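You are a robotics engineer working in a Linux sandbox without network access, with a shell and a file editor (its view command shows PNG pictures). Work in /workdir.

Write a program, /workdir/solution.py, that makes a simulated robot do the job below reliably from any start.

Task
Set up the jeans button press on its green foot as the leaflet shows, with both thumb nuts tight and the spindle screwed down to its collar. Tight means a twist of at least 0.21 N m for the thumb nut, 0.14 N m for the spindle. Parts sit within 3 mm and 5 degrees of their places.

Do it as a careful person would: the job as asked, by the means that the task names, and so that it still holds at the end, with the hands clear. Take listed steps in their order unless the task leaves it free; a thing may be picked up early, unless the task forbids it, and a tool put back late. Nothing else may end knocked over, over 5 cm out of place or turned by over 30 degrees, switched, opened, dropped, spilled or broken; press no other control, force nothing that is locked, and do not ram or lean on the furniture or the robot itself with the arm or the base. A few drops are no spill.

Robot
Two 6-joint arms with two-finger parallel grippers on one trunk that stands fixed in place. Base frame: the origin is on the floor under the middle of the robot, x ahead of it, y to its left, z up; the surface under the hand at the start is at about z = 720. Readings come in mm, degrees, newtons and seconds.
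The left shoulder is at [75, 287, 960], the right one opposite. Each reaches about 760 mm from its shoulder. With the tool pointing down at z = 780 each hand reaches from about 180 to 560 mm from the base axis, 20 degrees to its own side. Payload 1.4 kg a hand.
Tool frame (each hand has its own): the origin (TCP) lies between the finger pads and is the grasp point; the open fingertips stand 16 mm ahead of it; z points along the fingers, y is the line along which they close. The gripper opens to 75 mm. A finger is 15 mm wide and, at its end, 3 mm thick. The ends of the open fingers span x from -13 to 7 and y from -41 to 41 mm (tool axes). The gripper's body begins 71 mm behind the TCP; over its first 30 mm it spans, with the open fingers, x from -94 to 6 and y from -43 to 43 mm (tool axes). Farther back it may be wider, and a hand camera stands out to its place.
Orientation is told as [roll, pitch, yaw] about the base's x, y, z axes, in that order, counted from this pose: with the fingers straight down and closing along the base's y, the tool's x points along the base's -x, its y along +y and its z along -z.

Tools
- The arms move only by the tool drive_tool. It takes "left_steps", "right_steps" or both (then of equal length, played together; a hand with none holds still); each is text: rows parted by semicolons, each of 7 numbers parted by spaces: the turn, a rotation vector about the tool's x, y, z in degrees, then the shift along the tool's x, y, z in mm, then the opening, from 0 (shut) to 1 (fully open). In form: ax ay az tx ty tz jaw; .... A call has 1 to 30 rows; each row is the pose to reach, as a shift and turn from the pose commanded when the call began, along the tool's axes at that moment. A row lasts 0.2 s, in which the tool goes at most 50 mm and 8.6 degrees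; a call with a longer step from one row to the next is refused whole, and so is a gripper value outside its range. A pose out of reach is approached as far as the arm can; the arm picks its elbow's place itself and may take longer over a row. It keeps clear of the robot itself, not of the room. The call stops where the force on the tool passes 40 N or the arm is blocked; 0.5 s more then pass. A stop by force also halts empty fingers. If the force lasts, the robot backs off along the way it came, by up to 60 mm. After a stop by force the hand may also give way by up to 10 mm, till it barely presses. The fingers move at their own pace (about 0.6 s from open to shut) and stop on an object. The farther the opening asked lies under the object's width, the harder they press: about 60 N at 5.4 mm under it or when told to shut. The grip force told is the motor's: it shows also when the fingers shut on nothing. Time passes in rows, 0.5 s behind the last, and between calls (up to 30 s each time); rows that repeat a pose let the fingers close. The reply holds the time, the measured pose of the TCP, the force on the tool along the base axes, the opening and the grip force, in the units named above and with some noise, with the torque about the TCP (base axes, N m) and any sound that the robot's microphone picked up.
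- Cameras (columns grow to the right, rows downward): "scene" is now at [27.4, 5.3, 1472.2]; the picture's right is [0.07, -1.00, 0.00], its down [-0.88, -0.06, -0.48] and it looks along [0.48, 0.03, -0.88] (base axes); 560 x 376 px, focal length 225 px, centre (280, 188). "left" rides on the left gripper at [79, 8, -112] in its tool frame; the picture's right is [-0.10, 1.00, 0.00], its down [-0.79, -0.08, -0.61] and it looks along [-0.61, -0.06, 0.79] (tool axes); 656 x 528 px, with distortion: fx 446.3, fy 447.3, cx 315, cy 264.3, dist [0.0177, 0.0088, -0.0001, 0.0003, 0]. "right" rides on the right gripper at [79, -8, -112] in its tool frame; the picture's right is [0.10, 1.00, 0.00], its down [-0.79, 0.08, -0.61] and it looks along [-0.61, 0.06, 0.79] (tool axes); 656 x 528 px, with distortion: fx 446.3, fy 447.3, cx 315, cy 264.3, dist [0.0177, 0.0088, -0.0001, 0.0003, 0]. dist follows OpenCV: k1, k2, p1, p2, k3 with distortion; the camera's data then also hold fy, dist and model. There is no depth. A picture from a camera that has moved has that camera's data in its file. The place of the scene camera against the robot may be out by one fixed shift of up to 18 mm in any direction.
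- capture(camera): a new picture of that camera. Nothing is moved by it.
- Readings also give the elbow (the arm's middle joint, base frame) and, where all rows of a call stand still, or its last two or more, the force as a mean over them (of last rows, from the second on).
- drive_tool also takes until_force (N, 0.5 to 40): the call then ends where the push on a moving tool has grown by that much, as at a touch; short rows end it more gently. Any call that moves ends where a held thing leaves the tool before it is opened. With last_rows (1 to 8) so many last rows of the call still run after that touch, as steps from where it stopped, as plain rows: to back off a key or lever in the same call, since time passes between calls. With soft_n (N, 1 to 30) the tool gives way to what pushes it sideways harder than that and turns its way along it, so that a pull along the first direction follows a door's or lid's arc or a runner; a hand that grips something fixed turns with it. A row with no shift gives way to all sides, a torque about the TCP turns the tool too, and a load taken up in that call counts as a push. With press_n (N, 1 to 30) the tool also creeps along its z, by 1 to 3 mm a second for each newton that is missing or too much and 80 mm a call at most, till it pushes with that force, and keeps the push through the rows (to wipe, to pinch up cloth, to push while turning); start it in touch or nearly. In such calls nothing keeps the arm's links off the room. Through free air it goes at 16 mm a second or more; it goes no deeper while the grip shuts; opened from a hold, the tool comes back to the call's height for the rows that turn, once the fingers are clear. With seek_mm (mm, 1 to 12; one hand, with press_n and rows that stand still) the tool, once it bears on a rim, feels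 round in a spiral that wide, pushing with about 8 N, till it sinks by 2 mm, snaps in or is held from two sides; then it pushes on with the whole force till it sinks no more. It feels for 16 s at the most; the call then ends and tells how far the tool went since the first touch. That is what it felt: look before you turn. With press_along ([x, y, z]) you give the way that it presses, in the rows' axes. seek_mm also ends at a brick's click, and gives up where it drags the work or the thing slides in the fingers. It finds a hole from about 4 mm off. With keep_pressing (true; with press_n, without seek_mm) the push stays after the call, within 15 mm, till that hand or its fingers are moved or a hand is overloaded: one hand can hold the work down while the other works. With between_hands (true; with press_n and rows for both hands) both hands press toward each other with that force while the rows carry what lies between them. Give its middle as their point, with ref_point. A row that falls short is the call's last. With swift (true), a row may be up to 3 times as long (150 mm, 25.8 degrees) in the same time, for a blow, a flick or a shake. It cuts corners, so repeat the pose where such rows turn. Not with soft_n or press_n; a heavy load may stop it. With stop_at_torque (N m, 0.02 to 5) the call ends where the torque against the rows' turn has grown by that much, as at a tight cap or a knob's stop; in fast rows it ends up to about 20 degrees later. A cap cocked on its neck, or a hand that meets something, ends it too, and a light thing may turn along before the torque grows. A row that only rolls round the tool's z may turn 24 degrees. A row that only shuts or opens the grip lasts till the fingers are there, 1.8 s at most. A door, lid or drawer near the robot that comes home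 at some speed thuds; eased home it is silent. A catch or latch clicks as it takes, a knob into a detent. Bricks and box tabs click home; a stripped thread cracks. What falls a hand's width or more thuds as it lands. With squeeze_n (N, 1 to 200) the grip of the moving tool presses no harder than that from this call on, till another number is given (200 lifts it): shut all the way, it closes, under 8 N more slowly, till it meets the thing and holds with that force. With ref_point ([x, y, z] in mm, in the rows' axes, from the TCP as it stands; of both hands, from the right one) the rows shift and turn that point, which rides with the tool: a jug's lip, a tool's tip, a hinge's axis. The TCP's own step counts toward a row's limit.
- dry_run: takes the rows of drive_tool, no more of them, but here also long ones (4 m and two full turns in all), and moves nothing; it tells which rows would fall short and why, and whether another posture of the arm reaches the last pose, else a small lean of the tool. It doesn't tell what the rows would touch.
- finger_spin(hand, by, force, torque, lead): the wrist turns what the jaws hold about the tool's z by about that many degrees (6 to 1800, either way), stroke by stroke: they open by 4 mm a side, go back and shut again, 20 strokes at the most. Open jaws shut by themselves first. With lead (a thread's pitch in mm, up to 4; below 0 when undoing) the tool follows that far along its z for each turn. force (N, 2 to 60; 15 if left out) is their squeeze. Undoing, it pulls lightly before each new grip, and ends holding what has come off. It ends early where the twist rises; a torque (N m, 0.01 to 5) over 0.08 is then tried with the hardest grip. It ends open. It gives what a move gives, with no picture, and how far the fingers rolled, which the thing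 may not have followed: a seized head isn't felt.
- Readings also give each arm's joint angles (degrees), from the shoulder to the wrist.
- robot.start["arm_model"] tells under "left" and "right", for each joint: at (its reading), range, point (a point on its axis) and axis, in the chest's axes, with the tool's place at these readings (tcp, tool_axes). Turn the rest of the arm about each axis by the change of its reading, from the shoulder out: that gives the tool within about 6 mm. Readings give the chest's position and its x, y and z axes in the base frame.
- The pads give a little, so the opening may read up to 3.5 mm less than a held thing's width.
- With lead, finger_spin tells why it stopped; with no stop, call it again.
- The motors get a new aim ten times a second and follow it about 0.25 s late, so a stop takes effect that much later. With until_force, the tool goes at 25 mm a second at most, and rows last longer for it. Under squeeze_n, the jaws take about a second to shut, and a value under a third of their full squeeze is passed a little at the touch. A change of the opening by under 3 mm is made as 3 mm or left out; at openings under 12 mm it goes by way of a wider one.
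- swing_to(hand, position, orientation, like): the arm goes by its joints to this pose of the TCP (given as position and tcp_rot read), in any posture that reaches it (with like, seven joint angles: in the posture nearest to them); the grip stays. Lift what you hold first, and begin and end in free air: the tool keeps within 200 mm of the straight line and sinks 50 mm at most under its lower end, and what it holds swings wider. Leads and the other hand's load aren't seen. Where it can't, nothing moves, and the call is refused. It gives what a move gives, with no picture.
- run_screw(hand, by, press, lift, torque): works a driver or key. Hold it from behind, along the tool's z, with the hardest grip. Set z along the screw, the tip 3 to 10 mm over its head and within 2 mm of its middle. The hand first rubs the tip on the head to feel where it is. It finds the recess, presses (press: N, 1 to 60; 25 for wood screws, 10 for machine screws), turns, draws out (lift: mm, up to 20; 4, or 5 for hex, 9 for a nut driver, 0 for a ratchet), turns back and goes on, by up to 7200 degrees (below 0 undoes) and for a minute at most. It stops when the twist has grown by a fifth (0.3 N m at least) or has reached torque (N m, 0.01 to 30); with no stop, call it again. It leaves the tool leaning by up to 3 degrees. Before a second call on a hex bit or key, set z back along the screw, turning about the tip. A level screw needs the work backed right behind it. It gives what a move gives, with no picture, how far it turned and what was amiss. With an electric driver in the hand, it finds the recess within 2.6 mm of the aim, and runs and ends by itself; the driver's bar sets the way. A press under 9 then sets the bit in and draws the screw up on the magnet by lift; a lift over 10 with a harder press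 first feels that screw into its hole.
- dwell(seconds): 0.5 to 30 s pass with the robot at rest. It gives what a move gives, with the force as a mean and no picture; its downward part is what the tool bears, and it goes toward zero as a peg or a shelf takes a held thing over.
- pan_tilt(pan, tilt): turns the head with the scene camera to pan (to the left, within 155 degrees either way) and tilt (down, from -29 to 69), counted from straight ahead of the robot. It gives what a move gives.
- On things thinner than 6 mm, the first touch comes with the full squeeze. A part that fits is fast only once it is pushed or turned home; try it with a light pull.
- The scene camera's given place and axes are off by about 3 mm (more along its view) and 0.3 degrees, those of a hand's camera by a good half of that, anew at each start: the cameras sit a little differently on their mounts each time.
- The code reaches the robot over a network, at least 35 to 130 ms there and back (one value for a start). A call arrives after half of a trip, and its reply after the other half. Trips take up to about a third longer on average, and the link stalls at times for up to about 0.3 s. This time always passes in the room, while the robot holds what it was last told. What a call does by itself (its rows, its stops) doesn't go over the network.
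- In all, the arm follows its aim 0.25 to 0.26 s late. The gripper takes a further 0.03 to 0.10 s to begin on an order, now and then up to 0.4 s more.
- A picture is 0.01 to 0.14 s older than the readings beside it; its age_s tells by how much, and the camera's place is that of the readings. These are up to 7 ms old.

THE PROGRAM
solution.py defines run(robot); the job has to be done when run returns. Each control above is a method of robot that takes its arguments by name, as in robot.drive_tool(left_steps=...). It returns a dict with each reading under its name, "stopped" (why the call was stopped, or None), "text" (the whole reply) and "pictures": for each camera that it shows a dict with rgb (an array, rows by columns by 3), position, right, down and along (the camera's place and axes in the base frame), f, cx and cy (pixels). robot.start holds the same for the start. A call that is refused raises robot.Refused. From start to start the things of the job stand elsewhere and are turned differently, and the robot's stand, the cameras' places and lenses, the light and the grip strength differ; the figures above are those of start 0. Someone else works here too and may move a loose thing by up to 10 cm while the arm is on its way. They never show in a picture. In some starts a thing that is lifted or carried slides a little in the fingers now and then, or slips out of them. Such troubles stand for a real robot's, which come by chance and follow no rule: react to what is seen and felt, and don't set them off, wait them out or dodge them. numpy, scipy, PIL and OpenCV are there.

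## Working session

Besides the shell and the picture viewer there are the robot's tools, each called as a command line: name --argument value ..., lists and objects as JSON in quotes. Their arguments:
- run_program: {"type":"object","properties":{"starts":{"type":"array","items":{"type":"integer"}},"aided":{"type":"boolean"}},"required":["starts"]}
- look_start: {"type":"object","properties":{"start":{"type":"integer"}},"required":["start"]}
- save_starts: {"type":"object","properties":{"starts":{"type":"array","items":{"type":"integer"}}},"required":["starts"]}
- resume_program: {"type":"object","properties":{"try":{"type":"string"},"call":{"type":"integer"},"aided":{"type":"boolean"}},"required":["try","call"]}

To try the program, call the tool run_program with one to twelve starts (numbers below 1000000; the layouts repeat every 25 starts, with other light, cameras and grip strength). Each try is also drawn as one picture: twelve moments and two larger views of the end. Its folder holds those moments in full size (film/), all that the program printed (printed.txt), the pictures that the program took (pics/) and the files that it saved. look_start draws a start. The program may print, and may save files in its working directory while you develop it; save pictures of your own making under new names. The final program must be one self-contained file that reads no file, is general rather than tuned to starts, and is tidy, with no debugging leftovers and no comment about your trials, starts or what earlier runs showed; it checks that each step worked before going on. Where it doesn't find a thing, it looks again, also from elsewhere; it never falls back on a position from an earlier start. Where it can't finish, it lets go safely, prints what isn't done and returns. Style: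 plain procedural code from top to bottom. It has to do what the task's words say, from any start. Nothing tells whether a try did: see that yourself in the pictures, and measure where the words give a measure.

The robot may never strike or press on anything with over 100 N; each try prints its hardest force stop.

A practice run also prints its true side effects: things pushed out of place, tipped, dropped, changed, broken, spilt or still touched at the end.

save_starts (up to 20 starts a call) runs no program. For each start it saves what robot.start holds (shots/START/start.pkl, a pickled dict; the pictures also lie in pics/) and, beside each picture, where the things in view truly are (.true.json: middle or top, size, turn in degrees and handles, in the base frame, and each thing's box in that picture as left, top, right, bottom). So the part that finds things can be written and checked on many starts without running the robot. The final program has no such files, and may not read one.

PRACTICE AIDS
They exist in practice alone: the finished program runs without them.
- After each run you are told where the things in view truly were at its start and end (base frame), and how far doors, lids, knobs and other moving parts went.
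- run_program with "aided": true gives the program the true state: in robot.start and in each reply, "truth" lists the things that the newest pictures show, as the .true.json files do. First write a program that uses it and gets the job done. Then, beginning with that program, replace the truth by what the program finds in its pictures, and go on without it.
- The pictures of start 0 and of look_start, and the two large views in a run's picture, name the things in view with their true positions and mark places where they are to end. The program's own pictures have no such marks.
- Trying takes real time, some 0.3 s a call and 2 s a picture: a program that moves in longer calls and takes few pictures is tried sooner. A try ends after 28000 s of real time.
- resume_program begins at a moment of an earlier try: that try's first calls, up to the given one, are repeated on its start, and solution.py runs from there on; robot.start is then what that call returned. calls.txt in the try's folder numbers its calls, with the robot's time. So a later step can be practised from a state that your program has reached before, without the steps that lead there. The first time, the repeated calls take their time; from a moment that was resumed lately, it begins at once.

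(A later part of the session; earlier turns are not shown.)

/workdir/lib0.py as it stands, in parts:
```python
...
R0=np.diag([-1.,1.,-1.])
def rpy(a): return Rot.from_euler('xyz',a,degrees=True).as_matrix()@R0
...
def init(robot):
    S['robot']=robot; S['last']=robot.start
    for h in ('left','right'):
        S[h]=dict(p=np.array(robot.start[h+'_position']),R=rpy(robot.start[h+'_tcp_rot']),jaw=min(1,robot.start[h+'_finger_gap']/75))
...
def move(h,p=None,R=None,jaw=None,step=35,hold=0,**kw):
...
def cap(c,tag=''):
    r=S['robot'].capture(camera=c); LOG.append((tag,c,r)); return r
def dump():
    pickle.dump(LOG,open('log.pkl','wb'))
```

run_program --starts '[0]' --aided true

```text
start 0: the program ran to its end; ended at 15 s after 16 calls; force stops 0; side effects: none; picture: runs/004_start0/film.png
truly, at the start (base frame, mm): cup die middle [437.0, -98.0, 756.0], turned -97.0 degrees; punch plate middle [431.0, 342.0, 743.0], turned -79.0 degrees; bridge middle [257.0, 10.0, 733.0], turned 108.0 degrees; spring sleeve middle [541.0, 149.0, 738.0], turned 28.0 degrees; spring sleeve middle [396.0, 216.0, 738.0], turned -64.0 degrees; thumb nut middle [375.0, -266.0, 728.0], turned -21.0 degrees; thumb nut middle [299.0, -253.0, 728.0], turned 111.0 degrees; spindle middle [426.0, -183.0, 765.0], turned -97.0 degrees; die block middle [431.0, -143.0, 738.0], turned -97.0 degrees; scrap tray middle [417.0, -425.0, 737.0], turned -90.0 degrees; plate rest middle [431.0, 342.0, 731.0], turned -79.0 degrees
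truly, at the end (base frame, mm): cup die middle [437.0, -98.0, 756.0], turned -97.0 degrees; punch plate middle [431.0, 342.0, 743.0], turned -79.0 degrees; bridge middle [257.0, 10.0, 733.0], turned 108.0 degrees; spring sleeve middle [541.0, 149.0, 738.0], turned 28.0 degrees; spring sleeve middle [396.0, 216.0, 738.0], turned -64.0 degrees; thumb nut middle [375.0, -266.0, 728.0], turned -21.0 degrees; thumb nut middle [299.0, -253.0, 728.0], turned 111.0 degrees; spindle middle [426.0, -183.0, 765.0], turned -97.0 degrees; leaflet middle [752.0, 8.0, 853.0], turned -85.0 degrees; die block middle [431.0, -143.0, 738.0], turned -97.0 degrees; scrap tray middle [417.0, -425.0, 737.0], turned -90.0 degrees; plate rest middle [431.0, 342.0, 731.0], turned -79.0 degrees; clamp nut middle [407.0, -650.0, 869.0], turned -90.0 degrees; grader lid middle [407.0, -650.0, 844.0], turned -90.0 degrees; red sieve middle [407.0, -650.0, 822.0], turned -90.0 degrees; cracked sieve middle [407.0, -650.0, 801.0], turned -90.0 degrees
d 0.0 degrees; no clear posture reaches the last pose from here)', 'left hand would fall short': 'row 2 (row 2: the arm is stretched; short by 243.0 mm and 0.0 degrees; no clear posture reaches the last pose from here)', 'truth': [{'name': 'cup die', 'centre': [437.0, -98.0, 756.0], 'size': [28.0, 28.0, 27.0], 'yaw': -97.0, 'tilt': 0, 'foot_top_z': [743.0, 770.0]}, {'name': 'punch plate', 'centre': [431.0, 342.0, 743.0], 'size': [136.0, 32.0, 26.0], 'yaw': -79.0, 'tilt': 0, 'foot_top_z': [730.0, 756.0]}, {'name': 'bridge', 'centre': [257.0, 10.0, 733.0], 'size': [136.0, 32.0, 26.0], 'yaw': 108.0, 'tilt': 0, 'foot_top_z': [720.0, 746.0]}, {'name': 'spring sleeve', 'centre': [541.0, 149.0, 738.0], 'size': [26.0, 25.0, 36.0], 'yaw': 28.0, 'tilt': 0, 'foot_top_z':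 [720.0, 756.0]}, {'name': 'spring sleeve', 'centre': [396.0, 216.0, 738.0], 'size': [26.0, 25.0, 36.0], 'yaw': -64.0, 'tilt': 0, 'foot_top_z': [720.0, 756.0]}, {'name': 'thumb nut', 'centre': [375.0, -266.0, 728.0], 'size': [28.0, 28.0, 16.0], 'yaw': -21.0, 'tilt': 0, 'foot_top_z': [720.0, 736.0]}, {'name': 'thumb nut', 'centre': [299.0, -253.0, 728.0], 'size': [28.0, 28.0, 16.0], 'yaw': 111.0, 'tilt': 0, 'foot_top_z': [720.0, 736.0]}, {'name': 'spindle', 'centre': [426.0, -183.0, 765.0], 'size': [50.0, 43.0, 83.0], 'yaw': -97.0, 'tilt': 0, 'foot_top_z': [724.0, 807.0]}, {'name': 'leaflet', 'centre': [752.0, 8.0, 853.0], 'size': [420.0, 193.0, 265.0], 'yaw': -85.0, 'tilt': 0, 'foot_top_z': [720.0, 985.0]}, {'name': 'die block', 'centre': [431.0, -143.0, 738.0], 'size': [170.0, 50.0, 36.0], 'yaw': -97.0, 'tilt': 0, 'foot_top_z': [720.0, 756.0]}, {'name': 'scrap tray', 'centre': [417.0, -425.0, 737.0], 'size': [160.0, 160.0, 35.0], 'yaw': -90.0, 'tilt': 0, 'foot_top_z': [720.0, 755.0]}, {'name': 'plate rest', 'centre': [431.0, 342.0, 731.0], 'size': [120.0, 50.0, 22.0], 'yaw': -79.0, 'tilt': 0, 'foot_top_z': [720.0, 742.0]}, {'name': 'clamp nut', 'centre': [407.0, -650.0, 869.0], 'size': [40.0, 40.0, 20.0], 'yaw': -90.0, 'tilt': 0, 'foot_top_z': [859.0, 879.0]}, {'name': 'grader lid', 'centre': [407.0, -650.0, 844.0], 'size': [112.0, 112.0, 28.0], 'yaw': -90.0, 'tilt': 0, 'foot_top_z': [830.0, 858.0]}, {'name': 'red sieve', 'centre': [407.0, -650.0, 822.0], 'size': [112.0, 112.0, 27.0], 'yaw': -90.0, 'tilt': 0, 'foot_top_z': [809.0, 836.0]}, {'name': 'cracked sieve', 'centre': [407.0, -650.0, 801.0], 'size': [112.0, 112.0, 27.0], 'yaw': -90.0, 'tilt': 0, 'foot_top_z': [788.0, 815.0]}], 'pictures': {}}
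```

```bash
cd /workdir; ls runs/004_start0 runs/004_start0/*/; cut -c1-400 runs/004_start0/printed.txt; cat runs/004_start0/calls.txt | cut -c1-200
```

```text
runs/004_start0:
calls.txt
film
film.png
log.pkl
pics
printed.txt
solution.py

runs/004_start0/film/:
00_0s.png
01_0s.png
02_5s.png
03_5s.png
04_5s.png
05_5s.png
06_10s.png
07_10s.png
08_10s.png
09_10s.png
10_15s.png
11_15s.png

runs/004_start0/pics/:
000_left.json
000_left.png
000_right.json
000_right.png
000_scene.json
000_scene.png
003_scene.json
003_scene.png
005_left.json
005_left.png
007_left.json
007_left.png
010_left.json
010_left.png
012_left.json
012_left.png
014_left.json
014_left.png
016_left.json
016_left.png
cmd [ 300. -380. 1020.] [ 1.  -0.3  0. ]
 t 2.1 right [299.7, -382.0, 1020.5] [0.4, -0.7, -0.2] F [-4.3, 2.7, -3.9] T [-0.07, -0.04, -0.07] gap 75.0 0.1 q [-16.5, 5.2, 0.0, 89.8, 84.5, 89.4, -16.3] stop None []
time_s: 2.1
left_position: [264.8, 79.1, 991.1]
left_tcp_rot: [-0.3, -1.2, -0.3]
left_wrist_force: [0.3, 0.0, 0.3]
left_torque: [-0.01, 0.02, 0.03]
left_finger_gap: 75.0
left_gripper_force: 0.0
left_joint angles: [41.9, 12.4, 0.0, 88.1, 78.4, 90.6, 41.7]
left_elbow: [116.9, 249.1, 1218.0]
right_position: [299.7, -382.0, 1020.5]
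right_tcp_rot: [0.4, -0.7, -0.2]
right_wrist_force: [-4.3, 2.7, -3.9]
right_torque: [-0.07, -0.04, -0.07]
right_finger_gap: 75.0
right_gripper_force: 0.1
right_joint angles: [-16.5, 5.2, 0.0, 89.8, 84.5, 89.4, -16.3]
right_elbow: [102.1, -311.8, 1223.1]
right joints allow a turn about the tool's z of: [140.0, -100.0]
chest position: [0.2, 0.0, 960.0]
chest axes: [[1.0, 0.0, 0.0], [0.0, 1.0, 0.0], [0.0, 0.0, 1.0]]
head pan, tilt: [4.2, 61.4]
cmd [ 300.  380. 1020.] [-0.3 -1.2 -0.3]
 t 4.5 left [298.9, 382.3, 1019.9] [0.6, -1.5, -0.2] F [-4.5, -1.7, -3.1] T [0.11, -0.07, 0.07] gap 75.0 0.0 q [-16.1, 4.0, 0.0, 91.1, 83.3, 90.2, -16.3] stop None []
taken
cmd [ 400.   30. 1020.] [  0. -55.   0.]
 t 7.5 left [395.3, 34.2, 1017.8] [0.6, -54.0, -0.9] F [-0.8, 1.2, 0.7] T [0.0, 0.16, -0.03] gap 75.0 0.1 q [49.6, 6.1, 0.0, 101.3, 30.7, 128.0, 34.0] stop None []
cmd [470.  30. 980.] [  0. -60.   0.]
 t 8.9 left [468.6, 29.1, 985.4] [-0.7, -60.5, 1.2] F [-4.2, 2.7, 0.6] T [-0.03, -0.05, 0.1] gap 75.0 0.0 q [43.6, 15.7, 0.0, 102.4, 10.0, 127.1, 25.8] stop None []
cmd [ 520.   80. 1000.] [  0. -60.   0.]
 t 10.2 left [518.5, 79.1, 1002.3] [-0.4, -60.4, 0.9] F [-6.3, 3.9, -2.4] T [-0.05, -0.1, 0.08] gap 75.0 0.1 q [33.4, 16.1, 0.0, 98.9, 9.3, 119.0, 18.6] stop None []
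cmd [ 520.  -40. 1000.] [  0. -60.   0.]
 t 11.8 left [520.2, -39.3, 1002.0] [-0.9, -60.2, 0.4] F [-7.2, 7.1, -2.9] T [-0.01, -0.04, -0.12] gap 75.0 0.1 q [45.0, 34.0, 0.0, 72.0, 22.7, 127.3, 26.4] stop None []
cmd [520. -40. 920.] [  0. -60.   0.]
 t 13.1 left [519.4, -42.0, 926.6] [-0.7, -60.1, 0.2] F [-3.1, 4.2, 1.4] T [0.09, 0.13, -0.07] gap 75.0 0.0 q [45.3, 37.5, 0.0, 83.6, 7.8, 127.6, 26.7] stop None []
cmd [520.  80. 920.] [  0. -60.   0.]
 t 14.6 left [519.3, 79.9, 912.7] [1.3, -59.2, -0.4] F [6.0, -3.4, -1.1] T [0.08, 0.02, 0.1] gap 75.0 0.2 q [33.3, 23.6, 0.0, 109.4, -7.1, 119.0, 18.5] stop None []
{'stopped': None, 'text': 'left hand would fall short: row 2 (row 2: the arm is stretched; short by 243.0 mm and 0.0 degrees; no clear posture reaches the last pose from here)', 'left hand would fall short': 'row 2 (row 2: the arm is stretched; short by 243.0 mm and 0.0 degrees; no clear posture reaches the last pose from here)', 'truth': [{'name': 'cup die', 'centre': [437.0, -98.0, 756.0], 'size
1 2.1 s drive_tool
2 4.5 s drive_tool
3 4.6 s capture
4 7.5 s drive_tool
5 7.6 s capture
6 8.9 s drive_tool
7 9.0 s capture
8 10.2 s drive_tool
9 10.3 s capture
10 11.8 s drive_tool
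11 11.9 s capture
12 13.1 s drive_tool
13 13.2 s capture
14 14.6 s drive_tool
15 14.7 s capture
16 14.8 s dry_run
```

```bash
cd /workdir; python3 -c "
import cv2,numpy as np,pickle
L=pickle.load(open('runs/004_start0/log.pkl','rb'))
ims=[r['pictures'][c]['rgb'][::-1,::-1,::-1] for t,c,r in L[1:]]
cv2.imwrite('v/a.png',np.vstack([np.hstack(ims[:3]),np.hstack(ims[3:6])]))
cv2.imwrite('v/b.png',cv2.resize(L[0][2]['pictures']['scene']['rgb'][:,:,::-1],None,fx=2.5,fy=2.5,interpolation=cv2.INTER_CUBIC))
"
```

```text
(no output)
```

View /workdir/v/a.png

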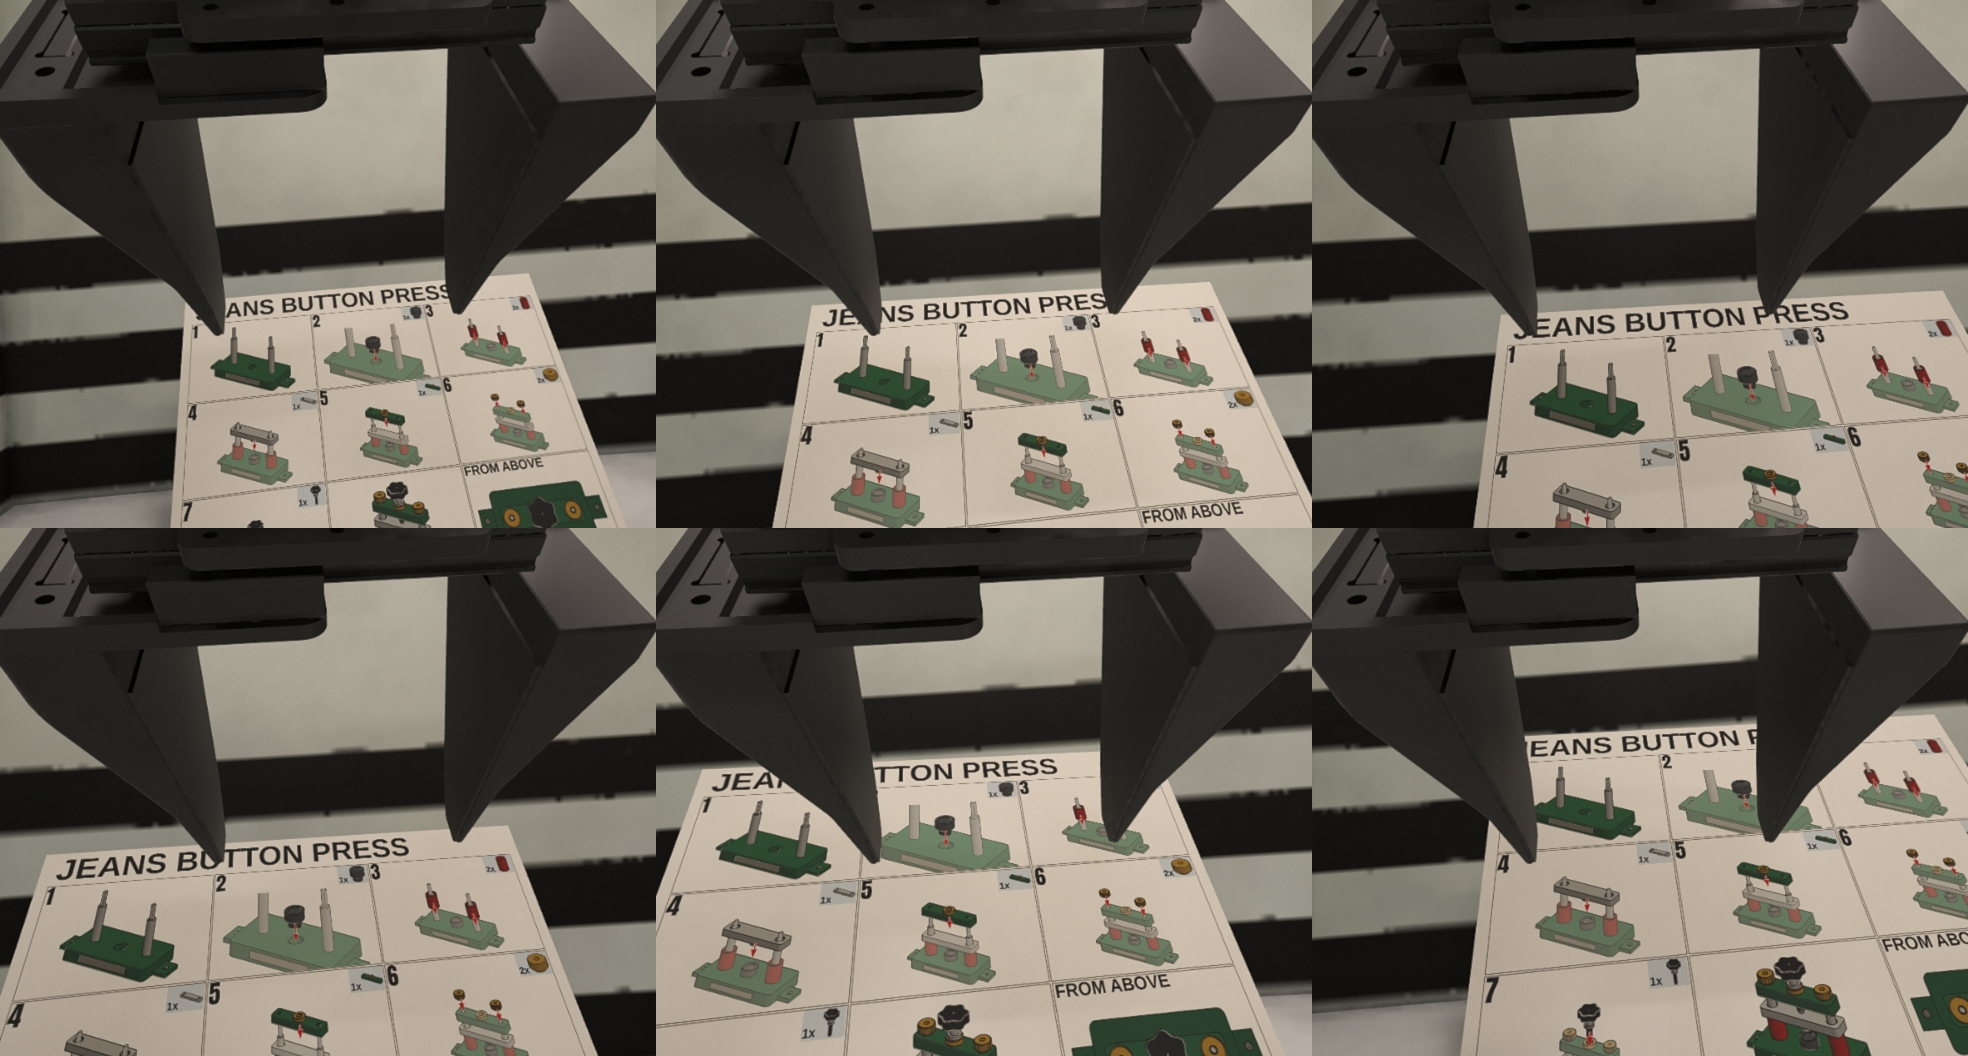

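View /workdir/v/b.png

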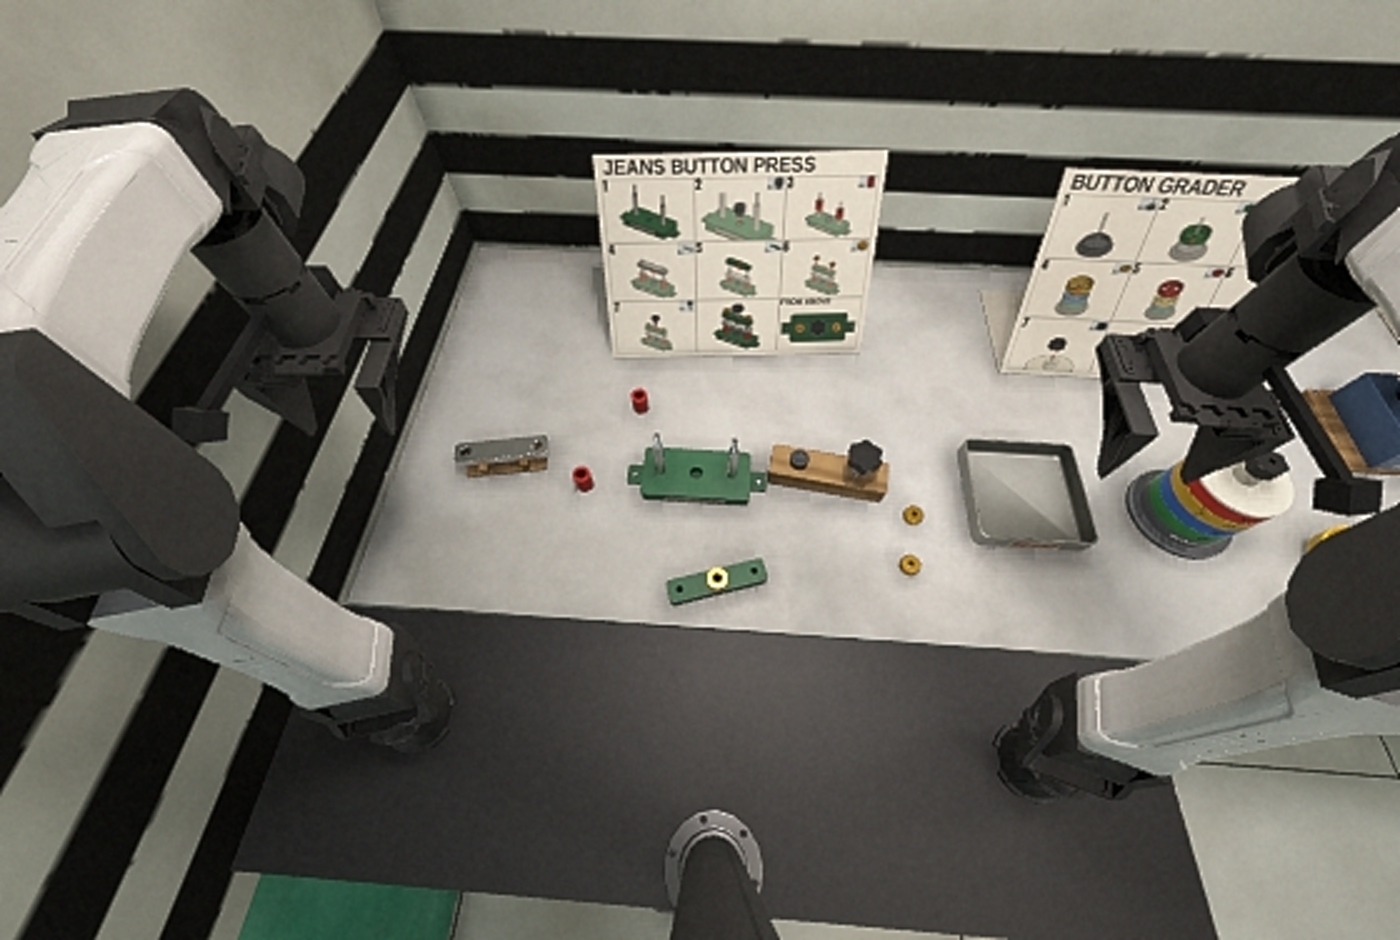

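```bash
cd /workdir; cat > e2.py <<'EOF'
def look(h,target,dist,pitch,yaw=0,tag=''):
    R=rpy([0,0,yaw])@R0.T@rpy([0,pitch,0])
    s=1 if h=='left' else -1
    cam=np.array([79,8*s,-112.]); al=np.array([-0.61,-0.06*s,0.79]); dn=np.array([-0.79,-0.08*s,-0.61])
    d=al-0.25*dn; d/=np.linalg.norm(d)
    p=np.array(target)-R@(cam+d*dist)
    move(h,p,R,hold=2)
    return cap(h,tag)
def run(robot):
    init(robot)
    r=move('right',[300,-380,1020])
    move('left',[480,20,900],rpy([0,-45,0]));cap('left')
    move('left',[540,20,860],rpy([0,-45,0]));cap('left')
    move('left',[480,20,900],rpy([0,-45,0]))
    F=[435,65,760]
    look('left',F,260,0,0)
    look('left',F,260,15,0)
    look('left',F,260,-25,0)
    look('left',F,260,0,45)
    look('left',F,260,0,-60)
    look('left',[431,342,745],260,0,0)
    look('left',[431,342,745],190,0,0)
    look('left',[431,342,745],190,-25,0)
    look('left',[431,342,745],190,-40,0)
    look('left',[396,216,745],240,0,0)
    look('left',[396,216,745],180,0,0)
    move('left',[300,380,1020],R0)
    look('right',[431,-143,765],260,0,0)
    look('right',[431,-143,765],210,0,0)
    look('right',[431,-143,765],210,-25,0)
    look('right',[431,-143,765],210,-40,0)
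    look('right',[375,-266,730],240,0,0)
    look('right',[375,-266,730],170,0,0)
    look('right',[375,-266,730],180,-30,0)
    move('right',[300,-100,900],R0)
    look('right',[257,10,735],240,0,20)
    look('right',[257,10,735],180,0,20)
    look('right',[257,10,735],180,-20,20)
    dump()
EOF
cat lib0.py e2.py > solution.py
```

```text
(no output)
```

run_program --starts '[0]' --aided true

```text
start 0: the program ran to its end; ended at 54 s after 50 calls; force stops 0; side effects: none; picture: runs/005_start0/film.png
truly, at the start (base frame, mm): cup die middle [437.0, -98.0, 756.0], turned -97.0 degrees; punch plate middle [431.0, 342.0, 743.0], turned -79.0 degrees; bridge middle [257.0, 10.0, 733.0], turned 108.0 degrees; spring sleeve middle [541.0, 149.0, 738.0], turned 28.0 degrees; spring sleeve middle [396.0, 216.0, 738.0], turned -64.0 degrees; thumb nut middle [375.0, -266.0, 728.0], turned -21.0 degrees; thumb nut middle [299.0, -253.0, 728.0], turned 111.0 degrees; spindle middle [426.0, -183.0, 765.0], turned -97.0 degrees; die block middle [431.0, -143.0, 738.0], turned -97.0 degrees; scrap tray middle [417.0, -425.0, 737.0], turned -90.0 degrees; plate rest middle [431.0, 342.0, 731.0], turned -79.0 degrees
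truly, at the end (base frame, mm): cup die middle [437.0, -98.0, 756.0], turned -97.0 degrees; punch plate middle [431.0, 342.0, 743.0], turned -79.0 degrees; bridge middle [257.0, 10.0, 733.0], turned 108.0 degrees; spring sleeve middle [541.0, 149.0, 738.0], turned 28.0 degrees; spring sleeve middle [396.0, 216.0, 738.0], turned -64.0 degrees; thumb nut middle [299.0, -253.0, 728.0], turned 111.0 degrees; die block middle [431.0, -143.0, 738.0], turned -97.0 degrees; plate rest middle [431.0, 342.0, 731.0], turned -79.0 degrees
 91.6, 13.0] stop None []
cmd [ 300.  380. 1020.] [0. 0. 0.]
 t 32.9 left [263.1, 380.5, 988.4] [0.1, -6.9, 0.2] F [-1.5, 0.2, -3.9] T [0.11, -0.06, 0.07] gap 75.0 0.0 q [-19.5, -8.7, 0.0, 109.9, 72.2, 87.9, -19.1] stop None []
cmd [ 405.8 -145.1  891. ] [0. 0. 0.]
 t 35.7 right [403.8, -145.7, 896.1] [0.5, 0.3, 0.2] F [-4.7, -3.7, -0.2] T [0.04, 0.05, 0.03] gap 75.0 0.1 q [21.5, 34.4, 0.0, 78.9, 66.8, 89.4, 21.3] stop None []
cmd [ 425.9 -143.2  845.2] [0. 0. 0.]
 t 37.2 right [423.7, -140.6, 849.8] [0.4, 0.6, -0.1] F [-4.3, -1.7, 1.3] T [0.03, 0.08, -0.02] gap 75.0 0.1 q [21.1, 41.9, 0.0, 77.3, 61.2, 89.4, 21.2] stop None []
cmd [ 392.4 -143.2  835.5] [  0. -25.   0.]
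 t 39.1 right [392.5, -143.9, 833.3] [-0.1, -23.6, 0.4] F [2.8, 1.2, -0.7] T [-0.01, 0.05, 0.08] gap 75.0 0.1 q [27.1, 18.9, 0.0, 117.9, 22.0, 100.4, 24.7] stop None []
cmd [ 375.5 -143.2  823.2] [  0. -40.   0.]
 t 40.7 right [374.5, -144.3, 819.4] [-0.2, -38.9, 0.6] F [2.1, 1.4, -1.0] T [-0.01, 0.06, 0.04] gap 75.0 0.1 q [32.5, 11.5, 0.0, 138.2, -4.0, 109.6, 25.9] stop None []
cmd [ 357.8 -267.3  837.7] [0. 0. 0.]
 t 42.8 right [357.6, -267.4, 838.0] [-0.5, -0.9, -0.2] F [-4.2, -0.6, -0.5] T [-0.06, -0.06, -0.02] gap 75.0 0.0 q [5.7, 22.3, 0.0, 111.1, 45.7, 90.6, 5.9] stop None []
cmd [ 385.9 -264.6  773.6] [0. 0. 0.]
 t 44.6 right [382.5, -266.4, 777.3] [-0.6, 0.0, -0.1] F [-3.6, 0.4, 0.5] T [-0.05, 0.04, -0.01] gap 75.0 0.0 q [5.5, 35.0, 0.0, 107.6, 37.4, 90.6, 5.6] stop None []
cmd [ 354.6 -265.   779.1] [  0. -30.   0.]
 t 46.6 right [353.0, -264.1, 776.0] [0.3, -29.0, 0.3] F [3.8, -0.2, -1.8] T [0.04, 0.08, 0.03] gap 75.0 0.0 q [7.9, 12.7, 0.0, 147.4, -8.9, 93.3, 6.6] stop None []
cmd [ 300. -100.  900.] [0. 0. 0.]
 t 48.8 right [302.0, -104.2, 901.7] [-0.2, -1.0, 0.1] F [-4.8, -4.5, -2.1] T [0.0, -0.09, 0.02] gap 75.0 0.2 q [34.7, 17.9, 0.0, 101.7, 59.8, 90.7, 34.6] stop None []
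cmd [241.3   2.9 842.7] [ 0.  0. 20.]
 t 50.6 right [240.6, 2.2, 847.5] [-0.4, 0.0, 19.9] F [-1.9, -3.0, 0.7] T [-0.01, -0.03, -0.02] gap 75.0 0.0 q [55.1, 31.0, 0.0, 95.8, 53.4, 90.3, 35.3] stop None []
cmd [263.1  13.3 787.8] [ 0.  0. 20.]
 t 52.1 right [259.8, 12.7, 792.8] [-0.4, 0.0, 19.7] F [-2.9, -2.6, 1.1] T [-0.06, 0.0, -0.07] gap 75.0 0.0 q [53.8, 40.3, 0.0, 94.1, 45.9, 90.3, 34.0] stop None []
cmd [245.8   7.  786.9] [ -0. -20.  20.]
 t 53.9 right [246.4, 7.0, 783.0] [-0.4, -16.7, 20.5] F [2.5, 3.2, -1.1] T [-0.04, 0.02, 0.06] gap 75.0 0.0 q [59.4, 28.9, 0.0, 115.5, 22.7, 100.7, 37.7] stop None []
```

```bash
cd /workdir; cut -c1-220 runs/005_start0/printed.txt | head -34; python3 -c "
import cv2,numpy as np,pickle
L=pickle.load(open('runs/005_start0/log.pkl','rb'))
ims=[r['pictures'][c]['rgb'][::-1,::-1,::-1] for t,c,r in L]
print(len(ims))
cv2.imwrite('v/a.png',np.vstack([np.hstack(ims[:3]),np.hstack(ims[3:6])]))
ims=[i[200:] for i in ims]
cv2.imwrite('v/b.png',np.vstack([np.hstack(ims[6:9]),np.hstack(ims[9:12]),np.hstack(ims[12:15])]))
cv2.imwrite('v/c.png',np.vstack([np.hstack(ims[15:18]),np.hstack(ims[18:21]),np.hstack(ims[20:23])]))
"
```

```text
cmd [ 300. -380. 1020.] [ 1.  -0.3  0. ]
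 t 2.1 right [299.7, -382.0, 1020.5] [0.4, -0.7, -0.2] F [-4.3, 2.7, -3.9] T [-0.07, -0.04, -0.07] gap 75.0 0.1 q [-16.5, 5.2, 0.0, 89.8, 84.5, 89.4, -16.3] stop None []
cmd [480.  20. 900.] [  0. -45.   0.]
 t 4.1 left [479.5, 16.8, 906.7] [-1.2, -45.1, 0.9] F [-1.8, 0.3, 1.9] T [-0.03, 0.12, -0.02] gap 75.0 0.0 q [40.2, 29.4, 0.0, 91.9, 20.8, 116.7, 31.3] stop None []
cmd [540.  20. 860.] [  0. -45.   0.]
 t 5.5 left [537.3, 22.4, 861.9] [0.5, -45.2, 0.1] F [-6.9, 4.9, 0.5] T [0.03, -0.01, 0.09] gap 75.0 0.1 q [35.6, 42.2, 0.0, 81.9, 16.9, 114.9, 26.9] stop None []
cmd [480.  20. 900.] [  0. -45.   0.]
 t 6.8 left [484.4, 16.5, 896.2] [-0.2, -45.0, -0.3] F [4.9, -4.2, 0.2] T [-0.06, -0.01, -0.09] gap 75.0 0.0 q [39.9, 31.2, 0.0, 91.6, 19.5, 116.6, 30.3] stop None []
cmd [409.8  67.1 886. ] [0. 0. 0.]
 t 9.0 left [410.6, 65.8, 889.2] [0.2, -1.0, 0.1] F [-4.5, 2.0, -1.6] T [0.02, -0.08, 0.0] gap 75.0 0.1 q [30.9, 44.2, 0.0, 63.9, 71.2, 90.7, 31.0] stop None []
cmd [443.3  67.1 888.2] [ 0. 15.  0.]
 t 10.1 left [437.7, 60.8, 884.4] [-1.7, 3.4, 0.1] F [-12.6, 5.7, -3.3] T [-0.17, -0.39, 0.03] gap 75.0 0.1 q [28.5, 57.4, 0.0, 42.0, 82.8, 86.9, 28.6] stop None []
cmd [358.9  67.1 863.6] [  0. -25.   0.]
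 t 12.4 left [344.0, 66.2, 849.1] [0.3, -31.8, -0.2] F [3.8, -3.0, 0.0] T [0.05, 0.09, -0.02] gap 75.0 0.1 q [45.1, 14.9, 0.0, 120.9, 20.7, 112.0, 40.3] stop None []
cmd [415.7  48.7 886. ] [ 0.  0. 45.]
 t 15.0 left [396.8, 50.8, 882.0] [-6.0, -6.3, 44.7] F [-3.7, 2.4, 0.0] T [0.04, -0.09, -0.01] gap 75.0 0.1 q [32.6, 30.2, 0.0, 88.1, 54.4, 94.8, 76.6] stop None []
cmd [424.2  87.8 886. ] [  0.   0. -60.]
 t 18.9 left [405.2, 89.7, 877.7] [6.3, -3.1, -59.5] F [5.1, -2.2, 0.4] T [0.06, 0.04, 0.05] gap 75.0 0.1 q [35.7, 35.8, 0.0, 80.6, 58.2, 94.5, -23.8] stop None []
cmd [405.8 344.1 871. ] [0. 0. 0.]
 t 21.7 left [389.8, 346.2, 864.2] [0.4, -7.3, -0.3] F [2.8, 0.1, 0.6] T [0.06, 0.1, -0.03] gap 75.0 0.0 q [-7.3, 20.8, 0.0, 106.0, 45.9, 89.4, -7.5] stop None []
cmd [433.9 341.4 806.9] [0. 0. 0.]
 t 23.2 left [421.3, 345.7, 806.1] [0.3, -7.5, -0.1] F [-3.6, 0.1, 0.4] T [0.04, 0.06, -0.01] gap 75.0 0.1 q [-6.7, 32.5, 0.0, 103.0, 37.0, 89.4, -6.7] stop None []
cmd [407.4 341.4 802.3] [  0. -25.   0.]
 t 25.1 left [399.4, 342.4, 792.4] [0.2, -31.9, 0.0] F [2.9, -0.5, -0.8] T [0.04, 0.1, 0.03] gap 75.0 0.0 q [-8.3, 15.9, 0.0, 138.3, -5.8, 85.8, -7.0] stop None []
cmd [393.4 341.4 794.3] [  0. -40.   0.]
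 t 26.6 left [390.7, 343.3, 787.7] [0.9, -47.9, -0.6] F [1.1, -0.9, 1.2] T [0.0, 0.04, 0.03] gap 75.0 0.1 q [-10.0, 15.2, 0.0, 155.9, -38.6, 83.1, -7.2] stop None []
cmd [378.8 217.3 852.7] [0. 0. 0.]
 t 28.8 left [365.7, 219.5, 840.1] [-0.4, -8.3, -0.2] F [-3.5, 0.8, 0.3] T [-0.04, -0.07, -0.06] gap 75.0 0.0 q [13.8, 18.9, 0.0, 114.7, 38.2, 91.6, 13.4] stop None []
cmd [402.9 215.  797.8] [0. 0. 0.]
 t 30.3 left [393.9, 215.9, 791.5] [-0.1, -7.6, -0.1] F [-3.4, -0.6, 0.6] T [-0.01, 0.03, 0.04] gap 75.0 0.0 q [13.2, 30.6, 0.0, 110.1, 31.9, 91.6, 13.0] stop None []
cmd [ 300.  380. 1020.] [0. 0. 0.]
 t 32.9 left [263.1, 380.5, 988.4] [0.1, -6.9, 0.2] F [-1.5, 0.2, -3.9] T [0.11, -0.06, 0.07] gap 75.0 0.0 q [-19.5, -8.7, 0.0, 109.9, 72.2, 87.9, -19.1] stop None []
cmd [ 405.8 -145.1  891. ] [0. 0. 0.]
 t 35.7 right [403.8, -145.7, 896.1] [0.5, 0.3, 0.2] F [-4.7, -3.7, -0.2] T [0.04, 0.05, 0.03] gap 75.0 0.1 q [21.5, 34.4, 0.0, 78.9, 66.8, 89.4, 21.3] stop None []
23
```

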